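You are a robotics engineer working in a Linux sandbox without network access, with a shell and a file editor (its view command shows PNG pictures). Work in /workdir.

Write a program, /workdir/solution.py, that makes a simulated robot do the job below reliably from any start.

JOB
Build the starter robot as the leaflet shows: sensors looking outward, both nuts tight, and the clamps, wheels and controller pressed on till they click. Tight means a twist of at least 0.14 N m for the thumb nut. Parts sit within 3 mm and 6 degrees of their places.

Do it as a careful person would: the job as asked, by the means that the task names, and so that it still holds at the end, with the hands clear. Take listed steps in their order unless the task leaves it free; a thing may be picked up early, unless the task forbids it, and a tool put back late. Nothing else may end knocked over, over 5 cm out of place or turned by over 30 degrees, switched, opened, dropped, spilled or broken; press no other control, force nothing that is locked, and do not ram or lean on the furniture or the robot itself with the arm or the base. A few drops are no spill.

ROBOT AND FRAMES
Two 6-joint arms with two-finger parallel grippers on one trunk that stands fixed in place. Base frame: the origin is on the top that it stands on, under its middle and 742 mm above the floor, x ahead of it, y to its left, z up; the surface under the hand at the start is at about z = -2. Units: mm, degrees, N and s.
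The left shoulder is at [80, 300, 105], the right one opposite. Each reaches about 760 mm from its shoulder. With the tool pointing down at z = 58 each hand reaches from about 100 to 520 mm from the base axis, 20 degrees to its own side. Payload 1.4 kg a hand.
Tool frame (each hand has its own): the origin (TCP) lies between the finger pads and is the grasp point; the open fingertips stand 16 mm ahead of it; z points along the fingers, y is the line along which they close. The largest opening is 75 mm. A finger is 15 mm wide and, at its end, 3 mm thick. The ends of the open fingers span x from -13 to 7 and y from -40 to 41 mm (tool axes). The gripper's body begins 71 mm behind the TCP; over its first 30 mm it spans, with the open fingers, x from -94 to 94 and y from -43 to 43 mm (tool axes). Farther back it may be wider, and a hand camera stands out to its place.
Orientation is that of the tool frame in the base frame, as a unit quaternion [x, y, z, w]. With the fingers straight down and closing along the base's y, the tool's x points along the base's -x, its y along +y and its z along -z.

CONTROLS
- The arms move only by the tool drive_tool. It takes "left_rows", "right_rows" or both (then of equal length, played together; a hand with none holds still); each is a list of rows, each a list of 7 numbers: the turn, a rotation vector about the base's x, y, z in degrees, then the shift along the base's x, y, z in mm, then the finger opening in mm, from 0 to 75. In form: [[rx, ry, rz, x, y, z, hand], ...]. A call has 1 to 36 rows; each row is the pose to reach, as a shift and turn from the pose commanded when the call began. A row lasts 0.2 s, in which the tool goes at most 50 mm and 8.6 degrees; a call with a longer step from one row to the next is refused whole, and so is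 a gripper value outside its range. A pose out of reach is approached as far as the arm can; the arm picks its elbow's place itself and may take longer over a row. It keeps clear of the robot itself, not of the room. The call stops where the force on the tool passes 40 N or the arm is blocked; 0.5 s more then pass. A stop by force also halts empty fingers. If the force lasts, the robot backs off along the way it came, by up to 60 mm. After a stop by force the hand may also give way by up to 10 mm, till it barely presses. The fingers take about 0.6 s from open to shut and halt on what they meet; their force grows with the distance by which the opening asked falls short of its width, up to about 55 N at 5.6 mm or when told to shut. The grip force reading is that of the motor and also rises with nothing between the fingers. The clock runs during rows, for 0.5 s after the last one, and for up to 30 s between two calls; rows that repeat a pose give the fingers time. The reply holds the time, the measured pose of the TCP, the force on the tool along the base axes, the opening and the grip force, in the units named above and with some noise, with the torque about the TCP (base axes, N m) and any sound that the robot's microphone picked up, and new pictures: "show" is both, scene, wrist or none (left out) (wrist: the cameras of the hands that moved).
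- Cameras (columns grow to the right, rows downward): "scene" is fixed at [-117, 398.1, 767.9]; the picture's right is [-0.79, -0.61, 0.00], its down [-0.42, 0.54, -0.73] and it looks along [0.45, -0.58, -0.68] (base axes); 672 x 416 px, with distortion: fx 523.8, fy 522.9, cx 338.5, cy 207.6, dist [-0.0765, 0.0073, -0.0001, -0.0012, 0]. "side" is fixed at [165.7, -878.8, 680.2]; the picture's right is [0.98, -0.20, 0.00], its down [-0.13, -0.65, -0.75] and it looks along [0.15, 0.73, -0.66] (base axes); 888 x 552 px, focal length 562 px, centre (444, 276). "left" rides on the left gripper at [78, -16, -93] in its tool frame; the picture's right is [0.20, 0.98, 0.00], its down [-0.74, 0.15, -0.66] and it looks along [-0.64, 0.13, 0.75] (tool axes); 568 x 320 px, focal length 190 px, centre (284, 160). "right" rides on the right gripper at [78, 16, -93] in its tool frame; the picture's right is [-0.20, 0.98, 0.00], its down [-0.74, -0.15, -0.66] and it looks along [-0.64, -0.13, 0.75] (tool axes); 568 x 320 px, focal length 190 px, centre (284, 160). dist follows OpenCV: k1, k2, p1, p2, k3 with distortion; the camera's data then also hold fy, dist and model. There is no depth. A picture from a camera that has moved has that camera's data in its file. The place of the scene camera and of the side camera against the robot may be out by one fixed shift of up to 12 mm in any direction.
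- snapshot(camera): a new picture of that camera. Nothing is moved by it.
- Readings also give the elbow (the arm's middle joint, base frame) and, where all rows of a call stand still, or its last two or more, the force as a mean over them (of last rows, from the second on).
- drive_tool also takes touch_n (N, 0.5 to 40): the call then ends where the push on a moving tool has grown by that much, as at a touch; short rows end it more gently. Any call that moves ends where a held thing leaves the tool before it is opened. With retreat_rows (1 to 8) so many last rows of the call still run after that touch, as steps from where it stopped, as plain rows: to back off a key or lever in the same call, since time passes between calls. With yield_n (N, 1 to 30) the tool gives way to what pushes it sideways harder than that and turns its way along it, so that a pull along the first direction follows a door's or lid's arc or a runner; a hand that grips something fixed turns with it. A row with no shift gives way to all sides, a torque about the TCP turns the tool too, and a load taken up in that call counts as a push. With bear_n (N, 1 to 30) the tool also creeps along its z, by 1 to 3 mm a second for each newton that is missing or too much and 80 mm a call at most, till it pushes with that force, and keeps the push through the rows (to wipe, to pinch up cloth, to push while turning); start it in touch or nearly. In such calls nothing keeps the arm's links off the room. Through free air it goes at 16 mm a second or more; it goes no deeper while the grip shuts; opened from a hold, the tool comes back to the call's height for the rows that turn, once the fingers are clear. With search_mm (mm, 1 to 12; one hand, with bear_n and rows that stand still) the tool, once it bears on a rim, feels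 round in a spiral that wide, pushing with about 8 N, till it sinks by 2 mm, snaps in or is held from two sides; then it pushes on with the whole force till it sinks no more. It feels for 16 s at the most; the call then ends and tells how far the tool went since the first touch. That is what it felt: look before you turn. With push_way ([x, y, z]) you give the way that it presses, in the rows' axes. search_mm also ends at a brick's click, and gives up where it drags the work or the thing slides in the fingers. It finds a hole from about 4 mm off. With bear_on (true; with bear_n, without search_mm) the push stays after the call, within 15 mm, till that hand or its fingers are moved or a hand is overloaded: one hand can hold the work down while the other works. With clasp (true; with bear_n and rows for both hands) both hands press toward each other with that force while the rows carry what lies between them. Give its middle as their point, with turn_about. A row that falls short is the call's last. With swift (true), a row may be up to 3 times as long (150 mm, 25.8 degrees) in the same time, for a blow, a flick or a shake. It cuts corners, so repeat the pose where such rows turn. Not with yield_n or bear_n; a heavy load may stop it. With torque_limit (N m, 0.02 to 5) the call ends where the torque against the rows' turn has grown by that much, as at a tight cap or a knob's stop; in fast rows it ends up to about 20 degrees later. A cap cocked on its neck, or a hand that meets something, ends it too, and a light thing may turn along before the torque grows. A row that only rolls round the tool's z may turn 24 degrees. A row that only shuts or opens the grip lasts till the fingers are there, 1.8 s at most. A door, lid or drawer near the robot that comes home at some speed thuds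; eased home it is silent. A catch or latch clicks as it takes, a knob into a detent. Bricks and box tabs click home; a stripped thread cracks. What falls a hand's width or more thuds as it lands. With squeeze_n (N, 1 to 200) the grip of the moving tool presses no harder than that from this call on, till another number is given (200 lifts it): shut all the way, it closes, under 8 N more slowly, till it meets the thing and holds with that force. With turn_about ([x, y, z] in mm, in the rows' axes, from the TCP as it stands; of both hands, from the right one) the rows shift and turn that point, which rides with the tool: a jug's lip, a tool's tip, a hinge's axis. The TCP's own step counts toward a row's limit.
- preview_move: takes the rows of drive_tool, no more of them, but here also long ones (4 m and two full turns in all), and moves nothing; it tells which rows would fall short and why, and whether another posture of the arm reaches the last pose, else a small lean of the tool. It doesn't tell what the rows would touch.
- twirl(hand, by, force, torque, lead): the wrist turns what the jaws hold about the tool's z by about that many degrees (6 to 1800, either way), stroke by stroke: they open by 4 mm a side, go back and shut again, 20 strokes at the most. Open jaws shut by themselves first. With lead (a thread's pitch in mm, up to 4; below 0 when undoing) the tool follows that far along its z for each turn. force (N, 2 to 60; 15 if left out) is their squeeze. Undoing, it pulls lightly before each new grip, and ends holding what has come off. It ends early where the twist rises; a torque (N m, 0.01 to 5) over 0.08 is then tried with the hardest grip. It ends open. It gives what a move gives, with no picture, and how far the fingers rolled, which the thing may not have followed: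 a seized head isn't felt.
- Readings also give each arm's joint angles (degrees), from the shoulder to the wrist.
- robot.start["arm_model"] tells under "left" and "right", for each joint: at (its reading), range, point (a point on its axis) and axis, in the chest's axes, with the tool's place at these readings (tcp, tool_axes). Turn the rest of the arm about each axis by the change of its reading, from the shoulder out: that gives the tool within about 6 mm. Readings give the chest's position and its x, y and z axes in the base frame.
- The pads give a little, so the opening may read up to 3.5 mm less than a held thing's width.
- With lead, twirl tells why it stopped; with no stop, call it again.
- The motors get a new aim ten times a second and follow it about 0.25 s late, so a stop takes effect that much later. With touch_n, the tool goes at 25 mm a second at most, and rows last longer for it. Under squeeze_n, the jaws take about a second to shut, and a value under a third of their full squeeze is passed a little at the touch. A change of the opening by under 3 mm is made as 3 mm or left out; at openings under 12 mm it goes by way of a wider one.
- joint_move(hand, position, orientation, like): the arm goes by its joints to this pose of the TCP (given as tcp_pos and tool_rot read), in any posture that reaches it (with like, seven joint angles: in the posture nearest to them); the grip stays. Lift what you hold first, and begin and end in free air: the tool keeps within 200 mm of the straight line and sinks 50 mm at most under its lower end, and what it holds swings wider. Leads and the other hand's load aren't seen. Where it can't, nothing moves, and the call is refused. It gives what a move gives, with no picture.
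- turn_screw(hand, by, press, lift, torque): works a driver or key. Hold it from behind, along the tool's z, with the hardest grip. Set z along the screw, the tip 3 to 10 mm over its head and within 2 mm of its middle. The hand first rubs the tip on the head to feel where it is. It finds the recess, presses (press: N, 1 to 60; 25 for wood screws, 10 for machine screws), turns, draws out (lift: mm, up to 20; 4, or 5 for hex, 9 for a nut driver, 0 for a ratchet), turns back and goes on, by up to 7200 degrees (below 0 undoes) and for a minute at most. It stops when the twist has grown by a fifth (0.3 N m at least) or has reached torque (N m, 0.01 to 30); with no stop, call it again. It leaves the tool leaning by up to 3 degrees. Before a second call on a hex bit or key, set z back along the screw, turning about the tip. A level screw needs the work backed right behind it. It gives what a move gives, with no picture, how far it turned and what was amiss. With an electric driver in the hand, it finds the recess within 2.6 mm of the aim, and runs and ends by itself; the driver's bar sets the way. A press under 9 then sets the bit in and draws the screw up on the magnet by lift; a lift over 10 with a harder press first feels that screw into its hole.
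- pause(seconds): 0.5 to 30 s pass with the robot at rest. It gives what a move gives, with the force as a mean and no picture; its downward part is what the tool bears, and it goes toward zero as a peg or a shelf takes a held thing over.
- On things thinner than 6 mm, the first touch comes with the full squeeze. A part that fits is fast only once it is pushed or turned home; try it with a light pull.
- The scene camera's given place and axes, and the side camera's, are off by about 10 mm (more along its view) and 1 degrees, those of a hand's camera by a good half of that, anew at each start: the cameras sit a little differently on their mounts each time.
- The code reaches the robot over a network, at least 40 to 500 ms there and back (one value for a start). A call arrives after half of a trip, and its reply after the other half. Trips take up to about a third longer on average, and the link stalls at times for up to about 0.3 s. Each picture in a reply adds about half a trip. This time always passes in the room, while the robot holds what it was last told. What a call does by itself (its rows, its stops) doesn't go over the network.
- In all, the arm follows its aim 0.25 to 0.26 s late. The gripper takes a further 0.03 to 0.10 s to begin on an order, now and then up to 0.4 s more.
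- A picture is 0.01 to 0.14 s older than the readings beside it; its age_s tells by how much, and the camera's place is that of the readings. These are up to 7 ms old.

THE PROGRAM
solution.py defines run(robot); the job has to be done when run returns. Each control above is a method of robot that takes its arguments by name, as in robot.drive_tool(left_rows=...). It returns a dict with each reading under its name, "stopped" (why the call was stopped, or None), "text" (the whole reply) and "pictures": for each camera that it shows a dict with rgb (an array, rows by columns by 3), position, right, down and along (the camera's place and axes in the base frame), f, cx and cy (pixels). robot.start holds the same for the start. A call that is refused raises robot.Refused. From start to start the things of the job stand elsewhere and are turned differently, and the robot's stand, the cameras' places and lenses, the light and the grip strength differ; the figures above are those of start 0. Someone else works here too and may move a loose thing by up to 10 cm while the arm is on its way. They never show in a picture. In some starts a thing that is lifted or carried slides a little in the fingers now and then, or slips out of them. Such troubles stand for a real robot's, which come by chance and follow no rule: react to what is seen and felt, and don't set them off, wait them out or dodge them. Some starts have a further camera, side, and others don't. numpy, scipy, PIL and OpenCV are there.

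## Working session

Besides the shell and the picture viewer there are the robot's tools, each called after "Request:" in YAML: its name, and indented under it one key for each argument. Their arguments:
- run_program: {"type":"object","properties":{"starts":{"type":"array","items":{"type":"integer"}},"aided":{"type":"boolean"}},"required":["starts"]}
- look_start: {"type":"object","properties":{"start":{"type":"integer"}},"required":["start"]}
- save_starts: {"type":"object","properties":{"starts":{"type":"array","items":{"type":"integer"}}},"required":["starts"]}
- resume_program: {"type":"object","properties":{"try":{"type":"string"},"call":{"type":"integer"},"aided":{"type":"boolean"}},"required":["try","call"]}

Start 0 reads:
clock: 0.0
left_tcp_pos: [396.1, 297.1, 120.7]
left_tool_rot: [0.0, 1.0, -0.002, -0.015]
left_force: [-0.3, 0.0, 0.4]
left_torque: [0.01, 0.01, 0.04]
left_finger_gap: 75.0
left_gripper_force: 0.1
left_joint angles: [0.4, 26.0, 0.0, 73.9, 81.8, 89.8, 0.3]
left_elbow: [196.1, 299.0, 341.9]
right_tcp_pos: [399.3, -297.3, 126.2]
right_tool_rot: [0.003, 1.0, 0.001, -0.011]
right_force: [0.7, 0.2, -0.8]
right_torque: [-0.05, 0.01, 0.02]
right_finger_gap: 75.0
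right_gripper_force: 0.0
right_joint angles: [0.3, 26.4, 0.0, 71.8, 83.0, 89.9, 0.6]
right_elbow: [197.8, -299.0, 341.1]
chest position: [-0.0, 0.0, 105.0]
chest axes: [[1.0, 0.0, 0.0], [0.0, 1.0, 0.0], [0.0, 0.0, 1.0]]
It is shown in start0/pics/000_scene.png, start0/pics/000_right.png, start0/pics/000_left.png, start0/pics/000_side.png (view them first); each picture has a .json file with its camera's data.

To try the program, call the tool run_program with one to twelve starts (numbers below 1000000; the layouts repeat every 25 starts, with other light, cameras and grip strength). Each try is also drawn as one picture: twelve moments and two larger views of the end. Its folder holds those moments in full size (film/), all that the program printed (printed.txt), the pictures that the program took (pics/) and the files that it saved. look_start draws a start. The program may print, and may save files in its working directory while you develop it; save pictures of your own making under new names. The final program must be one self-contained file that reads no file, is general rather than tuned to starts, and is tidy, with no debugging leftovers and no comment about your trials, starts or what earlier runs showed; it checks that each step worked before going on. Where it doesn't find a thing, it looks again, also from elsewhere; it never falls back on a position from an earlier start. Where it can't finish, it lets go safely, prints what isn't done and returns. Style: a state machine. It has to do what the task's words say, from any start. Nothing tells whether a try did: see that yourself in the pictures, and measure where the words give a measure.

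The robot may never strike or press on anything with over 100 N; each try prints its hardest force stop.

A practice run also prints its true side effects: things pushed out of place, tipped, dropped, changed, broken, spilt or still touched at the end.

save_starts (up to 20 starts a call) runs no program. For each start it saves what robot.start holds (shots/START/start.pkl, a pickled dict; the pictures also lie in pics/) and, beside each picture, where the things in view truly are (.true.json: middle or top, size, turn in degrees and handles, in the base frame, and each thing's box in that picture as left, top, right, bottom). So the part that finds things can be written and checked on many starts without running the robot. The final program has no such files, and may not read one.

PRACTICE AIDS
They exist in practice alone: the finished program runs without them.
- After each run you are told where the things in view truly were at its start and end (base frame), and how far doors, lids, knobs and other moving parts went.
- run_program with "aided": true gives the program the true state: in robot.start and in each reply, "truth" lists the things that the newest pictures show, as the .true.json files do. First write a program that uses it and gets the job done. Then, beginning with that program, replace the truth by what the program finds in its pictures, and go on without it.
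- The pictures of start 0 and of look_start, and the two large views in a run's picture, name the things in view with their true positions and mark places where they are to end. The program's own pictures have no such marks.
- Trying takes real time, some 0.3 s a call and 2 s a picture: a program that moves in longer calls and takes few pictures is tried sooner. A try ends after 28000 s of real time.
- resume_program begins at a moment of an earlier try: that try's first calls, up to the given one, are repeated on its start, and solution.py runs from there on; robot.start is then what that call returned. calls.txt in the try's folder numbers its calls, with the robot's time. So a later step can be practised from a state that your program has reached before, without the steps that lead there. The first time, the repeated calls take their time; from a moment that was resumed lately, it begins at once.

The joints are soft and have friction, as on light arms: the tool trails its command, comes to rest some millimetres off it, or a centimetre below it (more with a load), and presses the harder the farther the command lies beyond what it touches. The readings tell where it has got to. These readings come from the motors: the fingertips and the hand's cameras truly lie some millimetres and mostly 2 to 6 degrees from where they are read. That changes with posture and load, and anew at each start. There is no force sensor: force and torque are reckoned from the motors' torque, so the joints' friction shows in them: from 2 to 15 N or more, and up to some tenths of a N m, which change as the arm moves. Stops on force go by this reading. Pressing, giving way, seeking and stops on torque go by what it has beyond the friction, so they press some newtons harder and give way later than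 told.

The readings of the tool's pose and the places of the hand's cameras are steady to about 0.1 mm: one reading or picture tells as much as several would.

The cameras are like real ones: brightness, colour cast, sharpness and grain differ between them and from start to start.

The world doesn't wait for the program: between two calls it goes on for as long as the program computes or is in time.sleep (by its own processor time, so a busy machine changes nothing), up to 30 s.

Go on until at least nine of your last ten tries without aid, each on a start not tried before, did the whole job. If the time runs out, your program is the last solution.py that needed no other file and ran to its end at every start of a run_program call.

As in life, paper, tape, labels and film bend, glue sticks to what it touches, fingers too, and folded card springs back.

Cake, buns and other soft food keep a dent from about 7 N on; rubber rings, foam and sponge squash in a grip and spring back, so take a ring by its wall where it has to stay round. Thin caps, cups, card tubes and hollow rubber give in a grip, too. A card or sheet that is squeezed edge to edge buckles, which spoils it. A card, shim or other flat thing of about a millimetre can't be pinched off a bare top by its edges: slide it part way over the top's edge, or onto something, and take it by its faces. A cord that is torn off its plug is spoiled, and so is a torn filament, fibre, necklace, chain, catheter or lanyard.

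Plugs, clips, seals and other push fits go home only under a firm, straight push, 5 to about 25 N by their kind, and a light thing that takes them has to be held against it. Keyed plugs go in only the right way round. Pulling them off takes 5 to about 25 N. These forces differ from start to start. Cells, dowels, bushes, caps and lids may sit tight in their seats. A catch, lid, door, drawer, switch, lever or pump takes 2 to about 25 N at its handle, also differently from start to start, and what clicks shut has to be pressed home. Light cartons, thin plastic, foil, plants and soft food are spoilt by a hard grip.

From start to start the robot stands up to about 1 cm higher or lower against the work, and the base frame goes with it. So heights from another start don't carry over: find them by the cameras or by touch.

```bash
cd /workdir; ls -laR . | head -60; cat start0/pics/*.json; nproc; free -g
```

```text
.:
total 16
drwxr-xr-x  4 agent agent 4096 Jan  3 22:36 .
drwxr-xr-x 22 root  root  4096 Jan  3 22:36 ..
drwxr-xr-x  2 agent agent 4096 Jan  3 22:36 pics
drwxr-xr-x  3 agent agent 4096 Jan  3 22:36 start0

./pics:
total 8
drwxr-xr-x 2 agent agent 4096 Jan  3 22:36 .
drwxr-xr-x 4 agent agent 4096 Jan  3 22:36 ..

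./start0:
total 12
drwxr-xr-x 3 agent agent 4096 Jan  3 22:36 .
drwxr-xr-x 4 agent agent 4096 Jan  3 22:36 ..
drwxr-xr-x 2 agent agent 4096 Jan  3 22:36 pics

./start0/pics:
total 1492
drwxr-xr-x 2 agent agent   4096 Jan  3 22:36 .
drwxr-xr-x 3 agent agent   4096 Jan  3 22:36 ..
-rw-r--r-- 1 agent agent    194 Jan  1  1970 000_left.json
-rw-r--r-- 1 agent agent 209938 Jan  1  1970 000_left.png
-rw-r--r-- 1 agent agent    197 Jan  1  1970 000_right.json
-rw-r--r-- 1 agent agent 243216 Jan  1  1970 000_right.png
-rw-r--r-- 1 agent agent    277 Jan  1  1970 000_scene.json
-rw-r--r-- 1 agent agent 377898 Jan  1  1970 000_scene.png
-rw-r--r-- 1 agent agent    196 Jan  1  1970 000_side.json
-rw-r--r-- 1 agent agent 661513 Jan  1  1970 000_side.png
{"position": [321.9, 281.9, 216.0], "right": [-0.2026, 0.9793, 0.0026], "down": [0.759, 0.1554, 0.6323], "along": [0.6188, 0.1301, -0.7747], "f": 190.1, "cx": 284.0, "cy": 160.0, "age_s": 0.107}{"position": [324.6, -280.8, 222.2], "right": [0.2081, 0.9781, -0.0024], "down": [0.7532, -0.1586, 0.6384], "along": [0.624, -0.1347, -0.7697], "f": 190.1, "cx": 284.0, "cy": 160.0, "age_s": 0.106}{"position": [-117.0, 398.1, 767.9], "right": [-0.7909, -0.6119, 0.0], "down": [-0.4183, 0.5407, -0.7298], "along": [0.4466, -0.5772, -0.6836], "f": 523.8, "cx": 338.5, "cy": 207.6, "fy": 522.9, "dist": [-0.0765, 0.0073, -0.0001, -0.0012, 0], "model": "radial", "age_s": 0.121}{"position": [165.7, -878.8, 680.2], "right": [0.9807, -0.1953, 0.0], "down": [-0.1296, -0.6506, -0.7483], "along": [0.1462, 0.7339, -0.6634], "f": 561.6, "cx": 444.0, "cy": 276.0, "age_s": 0.106}2
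               total        used        free      shared  buff/cache   available
Mem:               3           0           3           0           0           3
Swap:              0           0           0
```

View /workdir/start0/pics/000_scene.png

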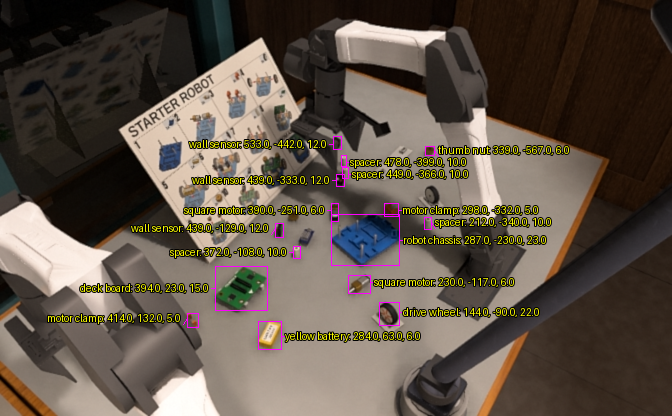

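View /workdir/start0/pics/000_right.png

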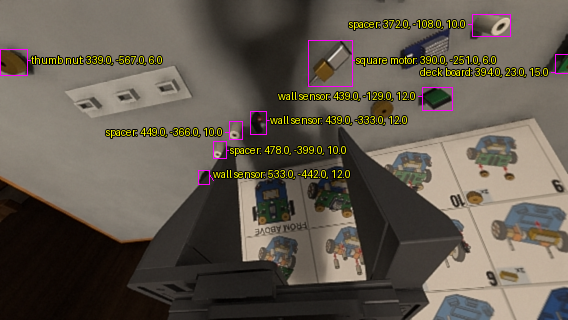

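View /workdir/start0/pics/000_left.png

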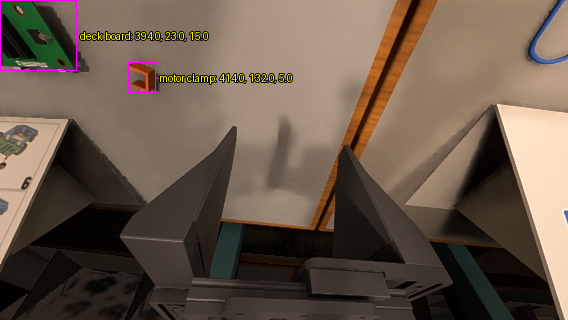

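View /workdir/start0/pics/000_side.png

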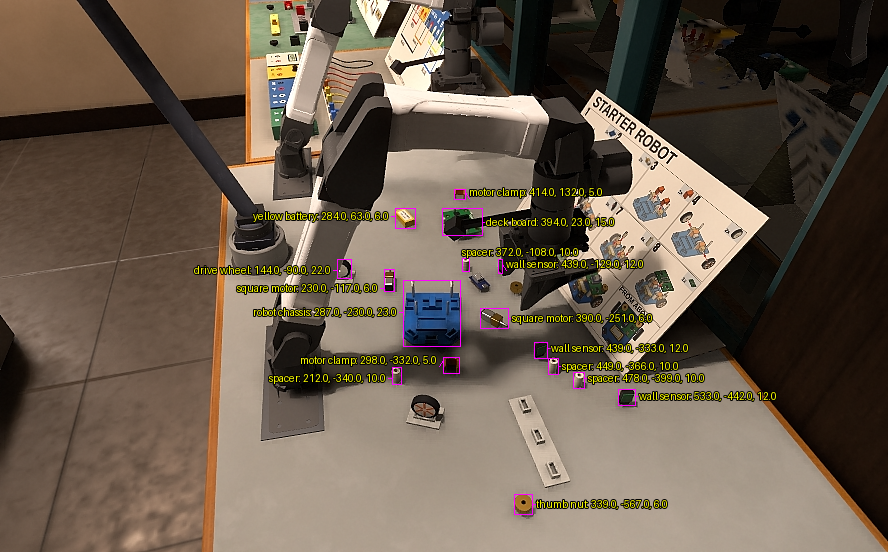

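Request:
save_starts:
  starts: [0,1,2,3,4,5,6,7,8,9,10,11]

```text
shots/0: start.pkl, pics/000_scene.true.json, pics/000_right.true.json, pics/000_left.true.json, pics/000_side.true.json
shots/1: start.pkl, pics/000_scene.true.json, pics/000_right.true.json, pics/000_left.true.json, pics/000_side.true.json
shots/2: start.pkl, pics/000_scene.true.json, pics/000_right.true.json, pics/000_left.true.json, pics/000_side.true.json
shots/3: start.pkl, pics/000_scene.true.json, pics/000_right.true.json, pics/000_left.true.json, pics/000_side.true.json
shots/4: start.pkl, pics/000_scene.true.json, pics/000_right.true.json, pics/000_left.true.json, pics/000_side.true.json
shots/5: start.pkl, pics/000_scene.true.json, pics/000_right.true.json, pics/000_left.true.json, pics/000_side.true.json
shots/6: start.pkl, pics/000_scene.true.json, pics/000_right.true.json, pics/000_left.true.json, pics/000_side.true.json
shots/7: start.pkl, pics/000_scene.true.json, pics/000_right.true.json, pics/000_left.true.json, pics/000_side.true.json
shots/8: start.pkl, pics/000_scene.true.json, pics/000_right.true.json, pics/000_left.true.json, pics/000_side.true.json
shots/9: start.pkl, pics/000_scene.true.json, pics/000_right.true.json, pics/000_left.true.json, pics/000_side.true.json
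shots/10: start.pkl, pics/000_scene.true.json, pics/000_right.true.json, pics/000_left.true.json, pics/000_side.true.json
shots/11: start.pkl, pics/000_scene.true.json, pics/000_right.true.json, pics/000_left.true.json, pics/000_side.true.json
```

Request:
look_start:
  start: 1

```text
clock: 0.0
left_tcp_pos: [398.4, 296.9, 110.8]
left_tool_rot: [0.0, 1.0, -0.002, -0.009]
left_force: [0.6, -0.4, 0.8]
left_torque: [-0.01, 0.02, 0.01]
left_finger_gap: 75.1
left_gripper_force: 0.2
left_joint angles: [0.4, 25.8, 0.0, 76.3, 79.0, 89.8, 0.4]
left_elbow: [195.0, 299.1, 343.0]
right_tcp_pos: [398.0, -296.5, 118.2]
right_tool_rot: [-0.004, 1.0, 0.002, -0.017]
right_force: [-0.3, 0.2, -1.3]
right_torque: [0.0, -0.01, -0.04]
right_finger_gap: 75.1
right_gripper_force: 0.0
right_joint angles: [0.4, 26.6, 0.0, 73.6, 81.7, 89.7, -0.1]
right_elbow: [198.1, -298.8, 341.0]
chest position: [0.2, 0.0, 104.9]
chest axes: [[1.0, 0.0, 0.0], [0.0, 1.0, 0.0], [0.0, 0.0, 1.0]]
pictures: runs/002_start1/pics/000_scene.png, runs/002_start1/pics/000_right.png, runs/002_start1/pics/000_left.png, runs/002_start1/pics/000_side.png
```

```bash
cd /workdir; ls shots/0 shots/0/pics shots/3/pics; cat shots/0/pics/000_side.true.json; echo; python3 -c "
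import pickle
d=pickle.load(open('shots/0/start.pkl','rb'))
for k,v in d.items():
    if k=='pictures':
        for c,p in v.items(): print(c,{a:(b.shape if a=='rgb' else b) for a,b in p.items()})
    else: print(k,v)
"; python3 -V; pip list 2>/dev/null; which gcc g++ cc clang
```

```text
shots/0:
pics
start.pkl

shots/0/pics:
000_left.json
000_left.png
000_left.true.json
000_right.json
000_right.png
000_right.true.json
000_scene.json
000_scene.png
000_scene.true.json
000_side.json
000_side.png
000_side.true.json

shots/3/pics:
000_left.json
000_left.png
000_left.true.json
000_right.json
000_right.png
000_right.true.json
000_scene.json
000_scene.png
000_scene.true.json
000_side.json
000_side.png
000_side.true.json
{"time_s": 0.0, "things": [{"name": "robot chassis", "centre": [287.0, -230.0, 23.0], "size": [92.0, 119.0, 49.0], "yaw": -11.0, "tilt": 0, "foot_top_z": [-2.0, 48.0], "box": [403, 280, 460, 346]}, {"name": "square motor", "centre": [230.0, -117.0, 6.0], "size": [16.0, 16.0, 51.0], "yaw": 81.0, "tilt": 90, "foot_top_z": [-2.0, 14.0], "box": [384, 269, 394, 291]}, {"name": "square motor", "centre": [390.0, -251.0, 6.0], "size": [16.0, 16.0, 51.0], "yaw": 130.0, "tilt": 90, "foot_top_z": [-2.0, 14.0], "box": [480, 308, 508, 328]}, {"name": "spacer", "centre": [449.0, -366.0, 10.0], "size": [12.0, 12.0, 24.0], "yaw": -177.0, "tilt": 0, "foot_top_z": [-2.0, 22.0], "box": [548, 358, 558, 374]}, {"name": "spacer", "centre": [372.0, -108.0, 10.0], "size": [12.0, 12.0, 24.0], "yaw": 66.0, "tilt": 0, "foot_top_z": [-2.0, 22.0], "box": [462, 258, 469, 271]}, {"name": "spacer", "centre": [478.0, -399.0, 10.0], "size": [12.0, 12.0, 24.0], "yaw": -19.0, "tilt": 0, "foot_top_z": [-2.0, 22.0], "box": [573, 372, 584, 388]}, {"name": "spacer", "centre": [212.0, -340.0, 10.0],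 "size": [12.0, 12.0, 24.0], "yaw": -122.0, "tilt": 0, "foot_top_z": [-2.0, 22.0], "box": [392, 367, 401, 384]}, {"name": "deck board", "centre": [394.0, 23.0, 15.0], "size": [84.0, 56.0, 10.0], "yaw": -83.0, "tilt": 0, "foot_top_z": [10.0, 20.0], "box": [442, 208, 482, 235]}, {"name": "yellow battery", "centre": [284.0, 63.0, 6.0], "size": [44.0, 22.0, 15.0], "yaw": -71.0, "tilt": 0, "foot_top_z": [-2.0, 13.0], "box": [395, 208, 415, 228]}, {"name": "wall sensor", "centre": [439.0, -129.0, 12.0], "size": [18.0, 14.0, 28.0], "yaw": 120.0, "tilt": 0, "foot_top_z": [-2.0, 26.0], "box": [498, 259, 502, 273]}, {"name": "wall sensor", "centre": [439.0, -333.0, 12.0], "size": [18.0, 14.0, 28.0], "yaw": -169.0, "tilt": 0, "foot_top_z": [-2.0, 26.0], "box": [534, 342, 547, 358]}, {"name": "wall sensor", "centre": [533.0, -442.0, 12.0], "size": [18.0, 14.0, 28.0], "yaw": 174.0, "tilt": 0, "foot_top_z": [-2.0, 26.0], "box": [618, 389, 635, 405]}, {"name": "motor clamp", "centre": [414.0, 132.0, 5.0], "size": [14.0, 23.0, 19.0], "yaw": 76.0, "tilt": 90, "foot_top_z": [-2.0, 12.0], "box": [454, 189, 465, 199]}, {"name": "drive wheel", "centre": [144.0, -90.0, 22.0], "size": [40.0, 40.0, 12.0], "yaw": -120.0, "tilt": 90, "foot_top_z": [2.0, 42.0], "box": [337, 259, 351, 278]}, {"name": "thumb nut", "centre": [339.0, -567.0, 6.0], "size": [22.0, 22.0, 15.0], "yaw": -89.0, "tilt": 0, "foot_top_z": [-2.0, 13.0], "box": [514, 494, 532, 514]}, {"name": "motor clamp", "centre": [298.0, -332.0, 5.0], "size": [14.0, 23.0, 19.0], "yaw": 75.0, "tilt": 90, "foot_top_z": [-2.0, 12.0], "box": [443, 357, 459, 373]}]}
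stopped None
text clock: 0.0
left_tcp_pos: [396.1, 297.1, 120.7]
left_tool_rot: [0.0, 1.0, -0.002, -0.015]
left_force: [-0.3, 0.0, 0.4]
left_torque: [0.01, 0.01, 0.04]
left_finger_gap: 75.0
left_gripper_force: 0.1
left_joint angles: [0.4, 26.0, 0.0, 73.9, 81.8, 89.8, 0.3]
left_elbow: [196.1, 299.0, 341.9]
right_tcp_pos: [399.3, -297.3, 126.2]
right_tool_rot: [0.003, 1.0, 0.001, -0.011]
right_force: [0.7, 0.2, -0.8]
right_torque: [-0.05, 0.01, 0.02]
right_finger_gap: 75.0
right_gripper_force: 0.0
right_joint angles: [0.3, 26.4, 0.0, 71.8, 83.0, 89.9, 0.6]
right_elbow: [197.8, -299.0, 341.1]
chest position: [-0.0, 0.0, 105.0]
chest axes: [[1.0, 0.0, 0.0], [0.0, 1.0, 0.0], [0.0, 0.0, 1.0]]
clock 0.0
left_tcp_pos [396.1, 297.1, 120.7]
left_tool_rot [0.0, 1.0, -0.002, -0.015]
left_force [-0.3, 0.0, 0.4]
left_torque [0.01, 0.01, 0.04]
left_finger_gap 75.0
left_gripper_force 0.1
left_joint angles [0.4, 26.0, 0.0, 73.9, 81.8, 89.8, 0.3]
left_elbow [196.1, 299.0, 341.9]
right_tcp_pos [399.3, -297.3, 126.2]
right_tool_rot [0.003, 1.0, 0.001, -0.011]
right_force [0.7, 0.2, -0.8]
right_torque [-0.05, 0.01, 0.02]
right_finger_gap 75.0
right_gripper_force 0.0
right_joint angles [0.3, 26.4, 0.0, 71.8, 83.0, 89.9, 0.6]
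right_elbow [197.8, -299.0, 341.1]
chest position [-0.0, 0.0, 105.0]
chest axes [[1.0, 0.0, 0.0], [0.0, 1.0, 0.0], [0.0, 0.0, 1.0]]
scene {'position': array([-117. ,  398.1,  767.9]), 'right': array([-0.7909, -0.6119,  0.    ]), 'down': array([-0.4183,  0.5407, -0.7298]), 'along': array([ 0.4466, -0.5772, -0.6836]), 'f': 523.8, 'cx': 338.5, 'cy': 207.6, 'fy': 522.9, 'dist': array([-0.0765,  0.0073, -0.0001, -0.0012,  0.    ]), 'model': 'radial', 'age_s': 0.121, 'rgb': (416, 672, 3)}
right {'position': array([ 324.6, -280.8,  222.2]), 'right': array([ 0.2081,  0.9781, -0.0024]), 'down': array([ 0.7532, -0.1586,  0.6384]), 'along': array([ 0.624 , -0.1347, -0.7697]), 'f': 190.1, 'cx': 284.0, 'cy': 160.0, 'age_s': 0.106, 'rgb': (320, 568, 3)}
left {'position': array([321.9, 281.9, 216. ]), 'right': array([-0.2026,  0.9793,  0.0026]), 'down': array([0.759 , 0.1554, 0.6323]), 'along': array([ 0.6188,  0.1301, -0.7747]), 'f': 190.1, 'cx': 284.0, 'cy': 160.0, 'age_s': 0.107, 'rgb': (320, 568, 3)}
side {'position': array([ 165.7, -878.8,  680.2]), 'right': array([ 0.9807, -0.1953,  0.    ]), 'down': array([-0.1296, -0.6506, -0.7483]), 'along': array([ 0.1462,  0.7339, -0.6634]), 'f': 561.6, 'cx': 444.0, 'cy': 276.0, 'age_s': 0.106, 'rgb': (552, 888, 3)}
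arm_model {'left': {'at': [0.36, 25.96, 0.0, 73.9, 81.82, 89.77, 0.33], 'range': [[-148.0, 173.0], [-88.0, 118.0], [0.0, 0.0], [2.0, 175.0], [-88.0, 88.0], [2.0, 178.0], [-118.0, 118.0]], 'point': [[60.0, 300.0, -40.9], [80.0, 299.9, 0.0], [80.0, 299.9, 0.0], [195.6, 299.1, 237.4], [447.2, 297.6, 254.6], [484.5, 297.4, 179.4], [444.0, 297.5, 145.3]], 'axis': [[0.0, 0.0, -1.0], [0.0062, 1.0, 0.0], [0.0, 0.0, 0.0], [0.0062, 1.0, 0.0], [0.0062, 1.0, 0.0], [0.9996, -0.0062, -0.0293], [0.0293, 0.0039, 0.9996]], 'slides': [False, False, False, False, False, False, False], 'tcp': [396.2, 297.0, 15.7], 'tool_axes': [[-0.9996, 0.0004, 0.0293], [0.0003, 1.0, -0.0039], [-0.0293, -0.0039, -0.9996]]}, 'right': {'at': [0.32, 26.44, 0.0, 71.83, 82.98, 89.86, 0.63], 'range': [[-148.0, 173.0], [-88.0, 118.0], [0.0, 0.0], [2.0, 175.0], [-88.0, 88.0], [2.0, 178.0], [-118.0, 118.0]], 'point': [[60.0, -300.0, -40.9], [80.0, -299.9, 0.0], [80.0, -299.9, 0.0], [197.6, -299.2, 236.4], [448.6, -297.8, 260.6], [486.5, -297.6, 185.7], [446.2, -297.7, 151.3]], 'axis': [[0.0, 0.0, 1.0], [-0.0057, 1.0, 0.0], [0.0, 0.0, 0.0], [-0.0057, 1.0, 0.0], [-0.0057, 1.0, 0.0], [-0.9997, -0.0057, 0.0219], [-0.0219, 0.0023, -0.9998]], 'slides': [False, False, False, False, False, False, False], 'tcp': [399.4, -297.2, 21.3], 'tool_axes': [[-0.9997, 0.0053, 0.0219], [0.0053, 1.0, 0.0022], [-0.0219, 0.0023, -0.9998]]}}
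Python 3.13.15which: no gcc in (/usr/local/sbin:/usr/local/bin:/usr/sbin:/usr/bin:/sbin:/bin)
which: no g++ in (/usr/local/sbin:/usr/local/bin:/usr/sbin:/usr/bin:/sbin:/bin)
which: no cc in (/usr/local/sbin:/usr/local/bin:/usr/sbin:/usr/bin:/sbin:/bin)
which: no clang in (/usr/local/sbin:/usr/local/bin:/usr/sbin:/usr/bin:/sbin:/bin)
```

View /workdir/runs/002_start1/pics/000_side.png

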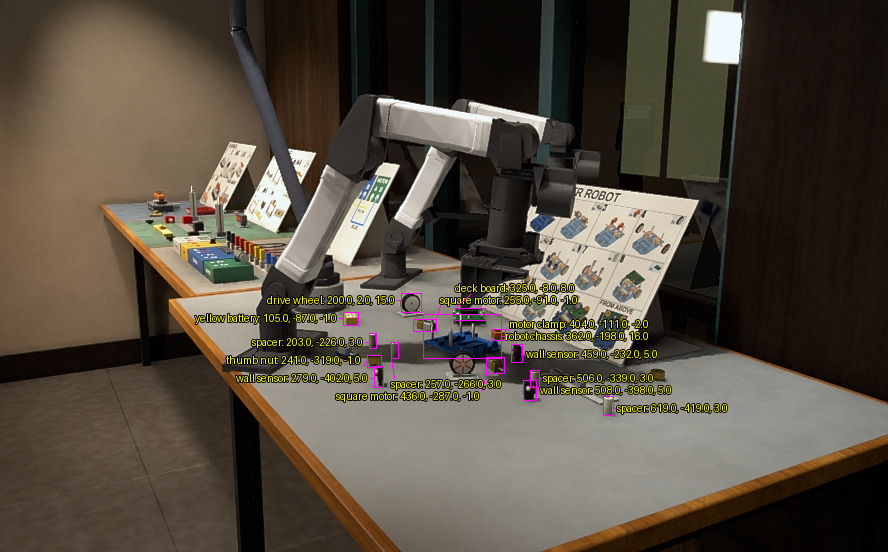

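View /workdir/runs/002_start1/pics/000_scene.png

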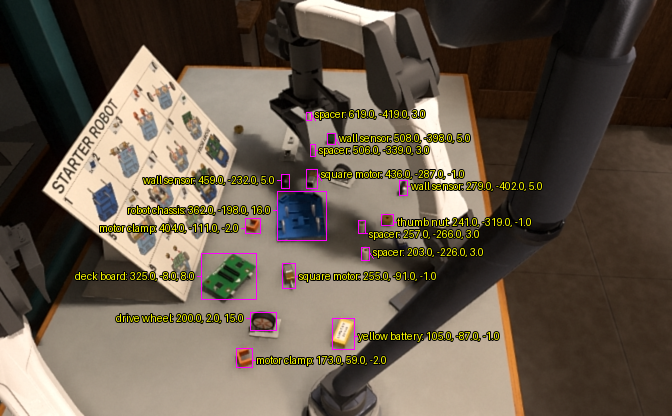

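```bash
cd /workdir; python3 -c "
import numpy, scipy, cv2, PIL
print(numpy.__version__, scipy.__version__, cv2.__version__, PIL.__version__)
import importlib.metadata as m
print([d.metadata['Name'] for d in m.distributions()])
numpy.show_config()
" | head -30; lscpu | head -30
cat > montage.py <<'E'
import sys, cv2, numpy as np
def montage(files, cols, out, scale=1.0):
    ims=[cv2.imread(f) if isinstance(f,str) else f for f in files]
    ims=[cv2.resize(i,None,fx=scale,fy=scale,interpolation=cv2.INTER_CUBIC if scale>1 else cv2.INTER_AREA) for i in ims]
    h=max(i.shape[0] for i in ims); w=max(i.shape[1] for i in ims)
    rows=(len(ims)+cols-1)//cols
    M=np.zeros((rows*h,cols*w,3),np.uint8)
    for k,i in enumerate(ims):
        M[(k//cols)*h:(k//cols)*h+i.shape[0],(k%cols)*w:(k%cols)*w+i.shape[1]]=i
    cv2.imwrite(out,M)
if __name__=='__main__':
    montage(sys.argv[4:],int(sys.argv[2]),sys.argv[1],float(sys.argv[3]))
E
python3 montage.py /tmp/m.png 3 1 shots/{2,3,4,5,6,7,8,9,10}/pics/000_scene.png
```

```text
2.3.5 1.16.1 4.12.0 12.3.0
['opencv-python-headless', 'PyOpenGL', 'scipy', 'pillow', 'fsspec', 'numpy', 'absl-py', 'glfw', 'mujoco', 'etils', 'typing_extensions', 'importlib_resources', 'zipp']
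{
  "Compilers": {
    "c": {
      "name": "gcc",
      "linker": "ld.bfd",
      "version": "14.2.1",
      "commands": "cc"
    },
    "cython": {
      "name": "cython",
      "linker": "cython",
      "version": "3.2.1",
      "commands": "cython"
    },
    "c++": {
      "name": "gcc",
      "linker": "ld.bfd",
      "version": "14.2.1",
      "commands": "c++"
    }
  },
  "Machine Information": {
    "host": {
      "cpu": "x86_64",
      "family": "x86_64",
      "endian": "little",
      "system": "linux"
    },
numpy/__config__.py:155: UserWarning: Install `pyyaml` for better output
  warnings.warn("Install `pyyaml` for better output", stacklevel=1)
bash: lscpu: command not found
```

View /tmp/m.png

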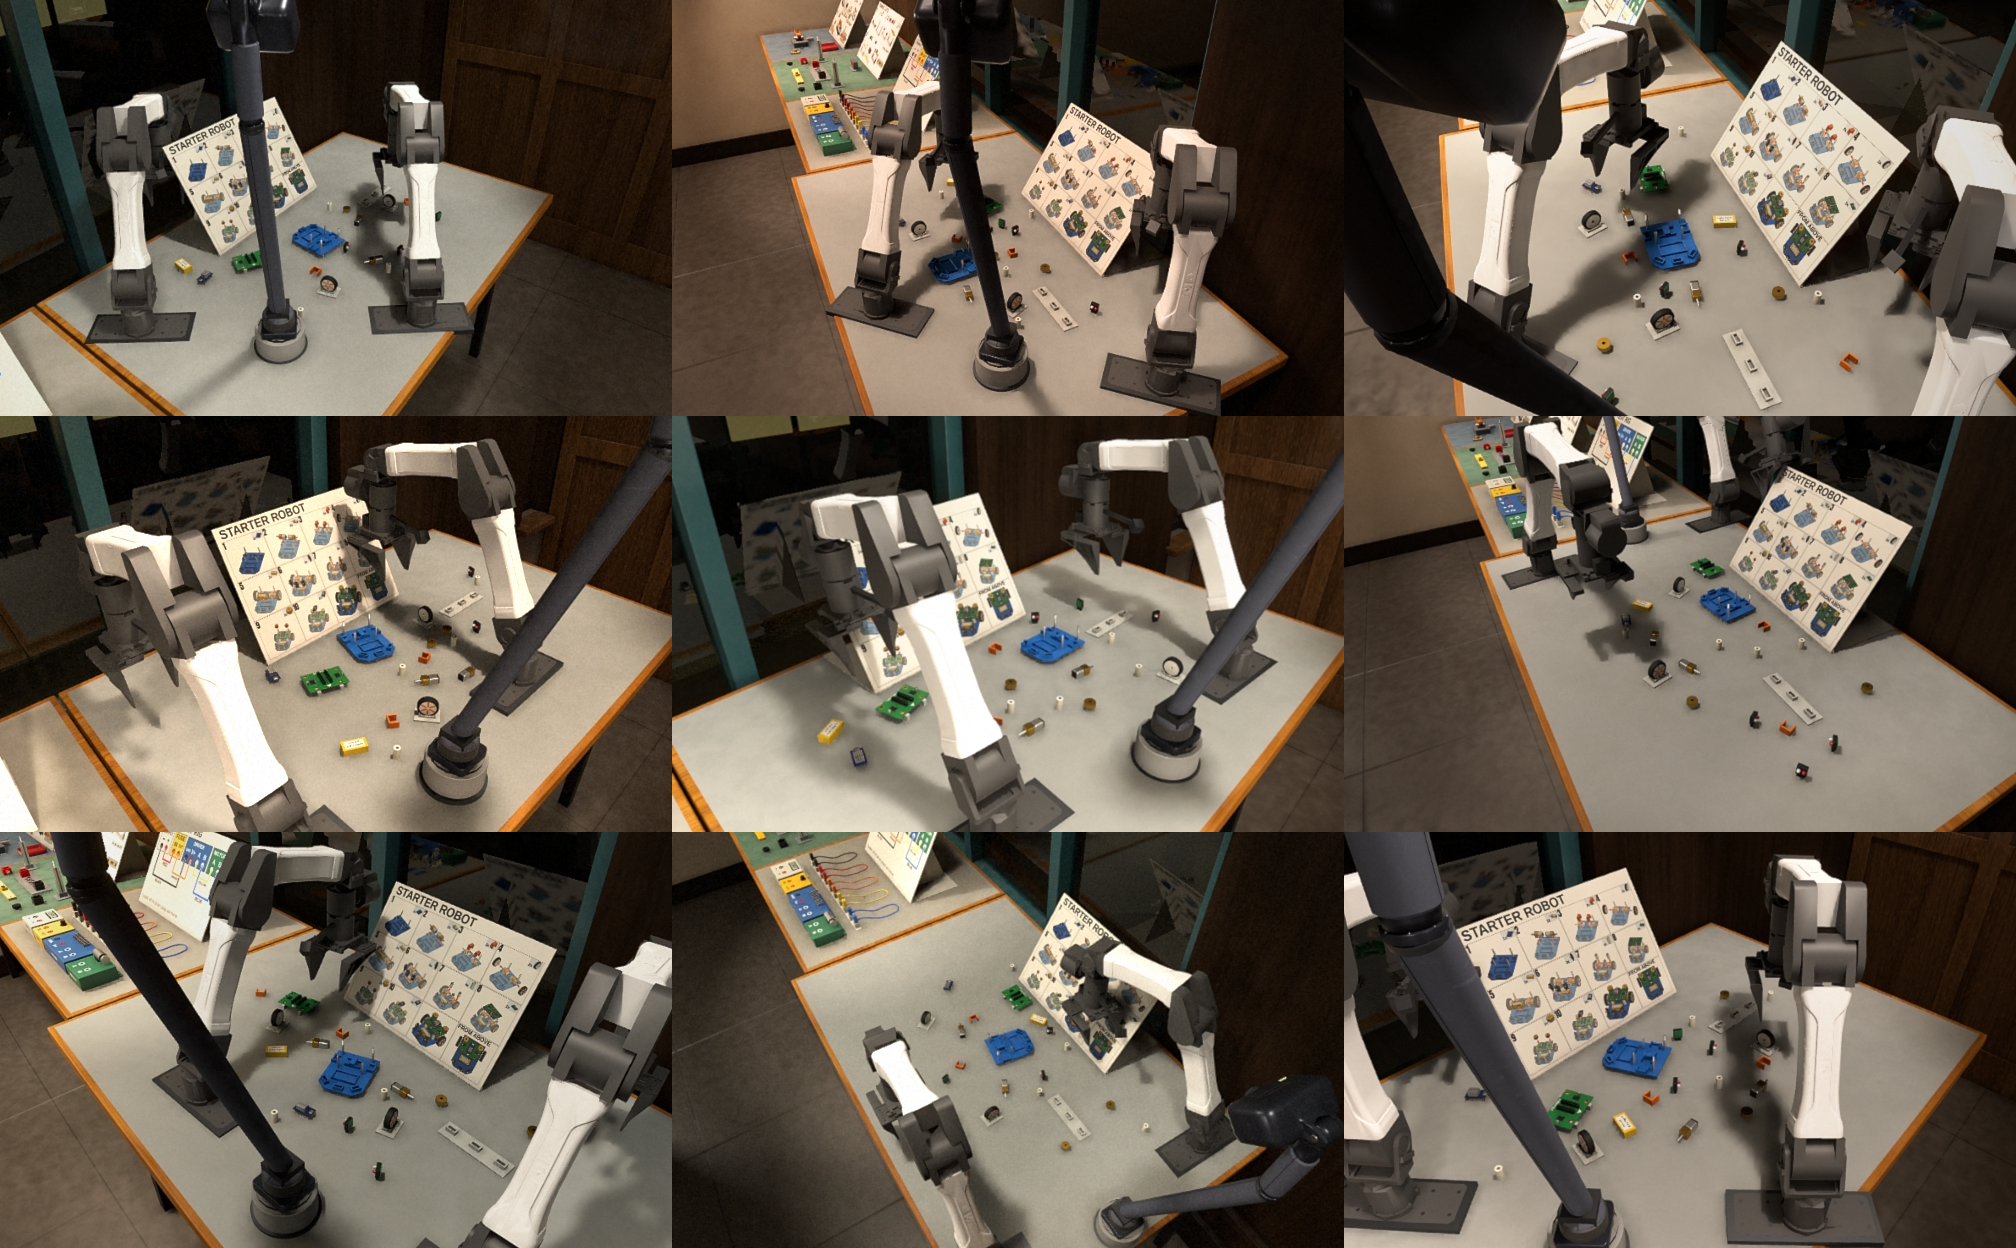

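Request:
save_starts:
  starts: [12,13,14,15,16,17,18,19,20,21,22,23,24]

```text
shots/12: start.pkl, pics/000_scene.true.json, pics/000_right.true.json, pics/000_left.true.json, pics/000_side.true.json
shots/13: start.pkl, pics/000_scene.true.json, pics/000_right.true.json, pics/000_left.true.json, pics/000_side.true.json
shots/14: start.pkl, pics/000_scene.true.json, pics/000_right.true.json, pics/000_left.true.json, pics/000_side.true.json
shots/15: start.pkl, pics/000_scene.true.json, pics/000_right.true.json, pics/000_left.true.json, pics/000_side.true.json
shots/16: start.pkl, pics/000_scene.true.json, pics/000_right.true.json, pics/000_left.true.json, pics/000_side.true.json
shots/17: start.pkl, pics/000_scene.true.json, pics/000_right.true.json, pics/000_left.true.json, pics/000_side.true.json
shots/18: start.pkl, pics/000_scene.true.json, pics/000_right.true.json, pics/000_left.true.json, pics/000_side.true.json
shots/19: start.pkl, pics/000_scene.true.json, pics/000_right.true.json, pics/000_left.true.json, pics/000_side.true.json
shots/20: start.pkl, pics/000_scene.true.json, pics/000_right.true.json, pics/000_left.true.json, pics/000_side.true.json
shots/21: start.pkl, pics/000_scene.true.json, pics/000_right.true.json, pics/000_left.true.json, pics/000_side.true.json
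shots/22: start.pkl, pics/000_scene.true.json, pics/000_right.true.json, pics/000_left.true.json, pics/000_side.true.json
shots/23: start.pkl, pics/000_scene.true.json, pics/000_right.true.json, pics/000_left.true.json, pics/000_side.true.json
shots/24: start.pkl, pics/000_scene.true.json, pics/000_right.true.json, pics/000_left.true.json, pics/000_side.true.json
```

```bash
cd /workdir; cat > solution.py <<'E'
import numpy as np, json, pickle
from scipy.spatial.transform import Rotation as Rot

def run(robot):
    st = robot.start
    print(st.keys())
    print(st.get('truth'))
    cmd = {h: (np.array(st[h+'_tcp_pos'], float), Rot.from_quat(st[h+'_tool_rot'])) for h in ('left','right')}
    DOWN = Rot.from_quat([0,1,0,0])
    def go(h, p, R, gap=75, show='wrist'):
        p0, R0 = cmd[h]
        d = np.array(p)-p0
        rv = (R*R0.inv()).as_rotvec(degrees=True)
        n = int(max(1, np.ceil(np.linalg.norm(d)/45), np.ceil(np.linalg.norm(rv)/8)))
        rows = [[*(rv*(i+1)/n), *(d*(i+1)/n), gap] for i in range(n)]
        rows += [rows[-1]]*2
        r = robot.drive_tool(**{h+'_rows': [[float(x) for x in q] for q in rows]}, show=show)
        cmd[h] = (np.array(p, float), R)
        print(p, r['text'])
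        return r
    def ori(yaw, pitch):
        return Rot.from_euler('z', yaw, degrees=True)*Rot.from_euler('y', pitch, degrees=True)*DOWN
    r = go('right', [380,-250,200], ori(20,0))
    print(r.keys()); print(r.get('truth'))
    go('right', [420,-180,200], ori(20,-15))
    go('right', [460,-160,170], ori(20,-15))
    go('right', [480,-210,130], ori(20,-15))
    go('right', [460,-130,130], ori(20,-15))
    go('right', [440,-60,130], ori(20,-15))
    go('right', [300,-200,130], ori(0,30))
    go('right', [200,-200,130], ori(0,40))
    go('right', [330,-230,100], ori(0,0))
E
```

```text
(no output)
```

Request:
run_program:
  starts: [0]
  aided: true

```text
start 0: the program ran to its end; ended at 14 s after 9 calls; force stops 0; side effects: none; picture: runs/004_start0/film.png
truly, at the start (base frame, mm): robot chassis middle [287.0, -230.0, 23.0], turned -11.0 degrees; square motor middle [230.0, -117.0, 6.0], turned 81.0 degrees; square motor middle [390.0, -251.0, 6.0], turned 130.0 degrees; spacer middle [449.0, -366.0, 10.0], turned -177.0 degrees; spacer middle [372.0, -108.0, 10.0], turned 66.0 degrees; spacer middle [478.0, -399.0, 10.0], turned -19.0 degrees; spacer middle [212.0, -340.0, 10.0], turned -122.0 degrees; deck board middle [394.0, 23.0, 15.0], turned -83.0 degrees; yellow battery middle [284.0, 63.0, 6.0], turned -71.0 degrees; wall sensor middle [439.0, -129.0, 12.0], turned 120.0 degrees; wall sensor middle [439.0, -333.0, 12.0], turned -169.0 degrees; wall sensor middle [533.0, -442.0, 12.0], turned 174.0 degrees; motor clamp middle [414.0, 132.0, 5.0], turned 76.0 degrees; drive wheel middle [144.0, -90.0, 22.0], turned -120.0 degrees; thumb nut middle [339.0, -567.0, 6.0], turned -89.0 degrees; motor clamp middle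 [298.0, -332.0, 5.0], turned 75.0 degrees
truly, at the end (base frame, mm): robot chassis middle [287.0, -230.0, 23.0], turned -11.0 degrees; square motor middle [230.0, -117.0, 6.0], turned 81.0 degrees; square motor middle [390.0, -251.0, 6.0], turned 130.0 degrees; spacer middle [449.0, -366.0, 10.0], turned -177.0 degrees; spacer middle [372.0, -108.0, 10.0], turned 66.0 degrees; spacer middle [478.0, -399.0, 10.0], turned -19.0 degrees; spacer middle [212.0, -340.0, 10.0], turned -122.0 degrees; deck board middle [394.0, 23.0, 15.0], turned -83.0 degrees; yellow battery middle [284.0, 63.0, 6.0], turned -71.0 degrees; wall sensor middle [439.0, -129.0, 12.0], turned 120.0 degrees; wall sensor middle [439.0, -333.0, 12.0], turned -169.0 degrees; wall sensor middle [533.0, -442.0, 12.0], turned 174.0 degrees; motor clamp middle [414.0, 132.0, 5.0], turned 76.0 degrees; drive wheel middle [144.0, -90.0, 22.0], turned -120.0 degrees; thumb nut middle [339.0, -567.0, 6.0], turned -89.0 degrees; motor clamp middle [298.0, -332.0, 5.0], turned 75.0 degrees
02, -0.015]
left_force: [-0.2, 0.0, -0.2]
left_torque: [0.04, 0.0, 0.02]
left_finger_gap: 75.0
left_gripper_force: 0.0
left_joint angles: [0.4, 26.0, 0.0, 73.9, 81.8, 89.8, 0.3]
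left_elbow: [196.1, 299.0, 341.9]
right_tcp_pos: [349.4, -191.9, 78.5]
right_tool_rot: [0.064, 0.984, -0.011, -0.163]
right_force: [-2.5, -0.8, -0.3]
right_torque: [-0.01, -0.06, 0.01]
right_finger_gap: 75.0
right_gripper_force: 0.0
right_joint angles: [15.0, 34.7, 0.0, 75.8, 87.6, 85.3, 21.7]
right_elbow: [225.0, -255.8, 321.9]
right hand out of reach, approached as far as the arm can: row 6 (row 6: joint 4 at its end (1 is at the shoulder); short by 22.0 mm and 6.0 degrees)
right joints allow a turn about the tool's z of: [100.0, -140.0]
chest position: [-0.0, 0.0, 105.0]
chest axes: [[1.0, 0.0, 0.0], [0.0, 1.0, 0.0], [0.0, 0.0, 1.0]]
[200, -200, 130] clock: 11.8
left_tcp_pos: [396.1, 297.0, 120.6]
left_tool_rot: [0.0, 1.0, -0.002, -0.015]
left_force: [-0.6, 0.0, 0.1]
left_mean force: [0.01, 0.07, 0.15]
left_torque: [0.02, 0.03, 0.02]
left_finger_gap: 75.0
left_gripper_force: 0.0
left_joint angles: [0.4, 26.0, 0.0, 73.9, 81.8, 89.8, 0.3]
left_elbow: [196.1, 299.0, 341.9]
right_tcp_pos: [248.5, -193.3, 79.4]
right_tool_rot: [0.06, 0.967, -0.016, -0.246]
right_force: [2.0, 1.3, 0.6]
right_mean force: [2.11, 0.28, 0.14]
right_torque: [0.03, -0.01, -0.01]
right_finger_gap: 75.0
right_gripper_force: 0.0
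right_joint angles: [18.4, 21.7, 0.0, 100.6, 85.1, 81.5, 23.4]
right_elbow: [172.0, -263.0, 350.1]
right joints allow a turn about the tool's z of: [90.0, -140.0]
chest position: [-0.0, 0.0, 105.0]
chest axes: [[1.0, 0.0, 0.0], [0.0, 1.0, 0.0], [0.0, 0.0, 1.0]]
[330, -230, 100] clock: 13.9
left_tcp_pos: [396.1, 296.9, 120.7]
left_tool_rot: [0.001, 1.0, -0.002, -0.015]
left_force: [-0.2, -0.2, -0.2]
left_mean force: [0.22, 0.14, 0.03]
left_torque: [-0.03, 0.02, -0.01]
left_finger_gap: 75.0
left_gripper_force: 0.1
left_joint angles: [0.4, 26.0, 0.0, 73.9, 81.8, 89.8, 0.3]
left_elbow: [196.1, 299.0, 341.9]
right_tcp_pos: [378.2, -220.6, 49.5]
right_tool_rot: [0.064, 0.993, 0.009, 0.097]
right_force: [0.3, 0.6, 0.7]
right_mean force: [1.69, 1.0, 0.15]
right_torque: [0.03, 0.0, -0.02]
right_finger_gap: 75.0
right_gripper_force: 0.0
right_joint angles: [12.5, 13.1, 0.0, 106.4, 49.5, 92.2, 19.7]
right_elbow: [138.1, -282.9, 362.0]
right joints allow a turn about the tool's z of: [100.0, -140.0]
chest position: [-0.0, 0.0, 105.0]
chest axes: [[1.0, 0.0, 0.0], [0.0, 1.0, 0.0], [0.0, 0.0, 1.0]]
```

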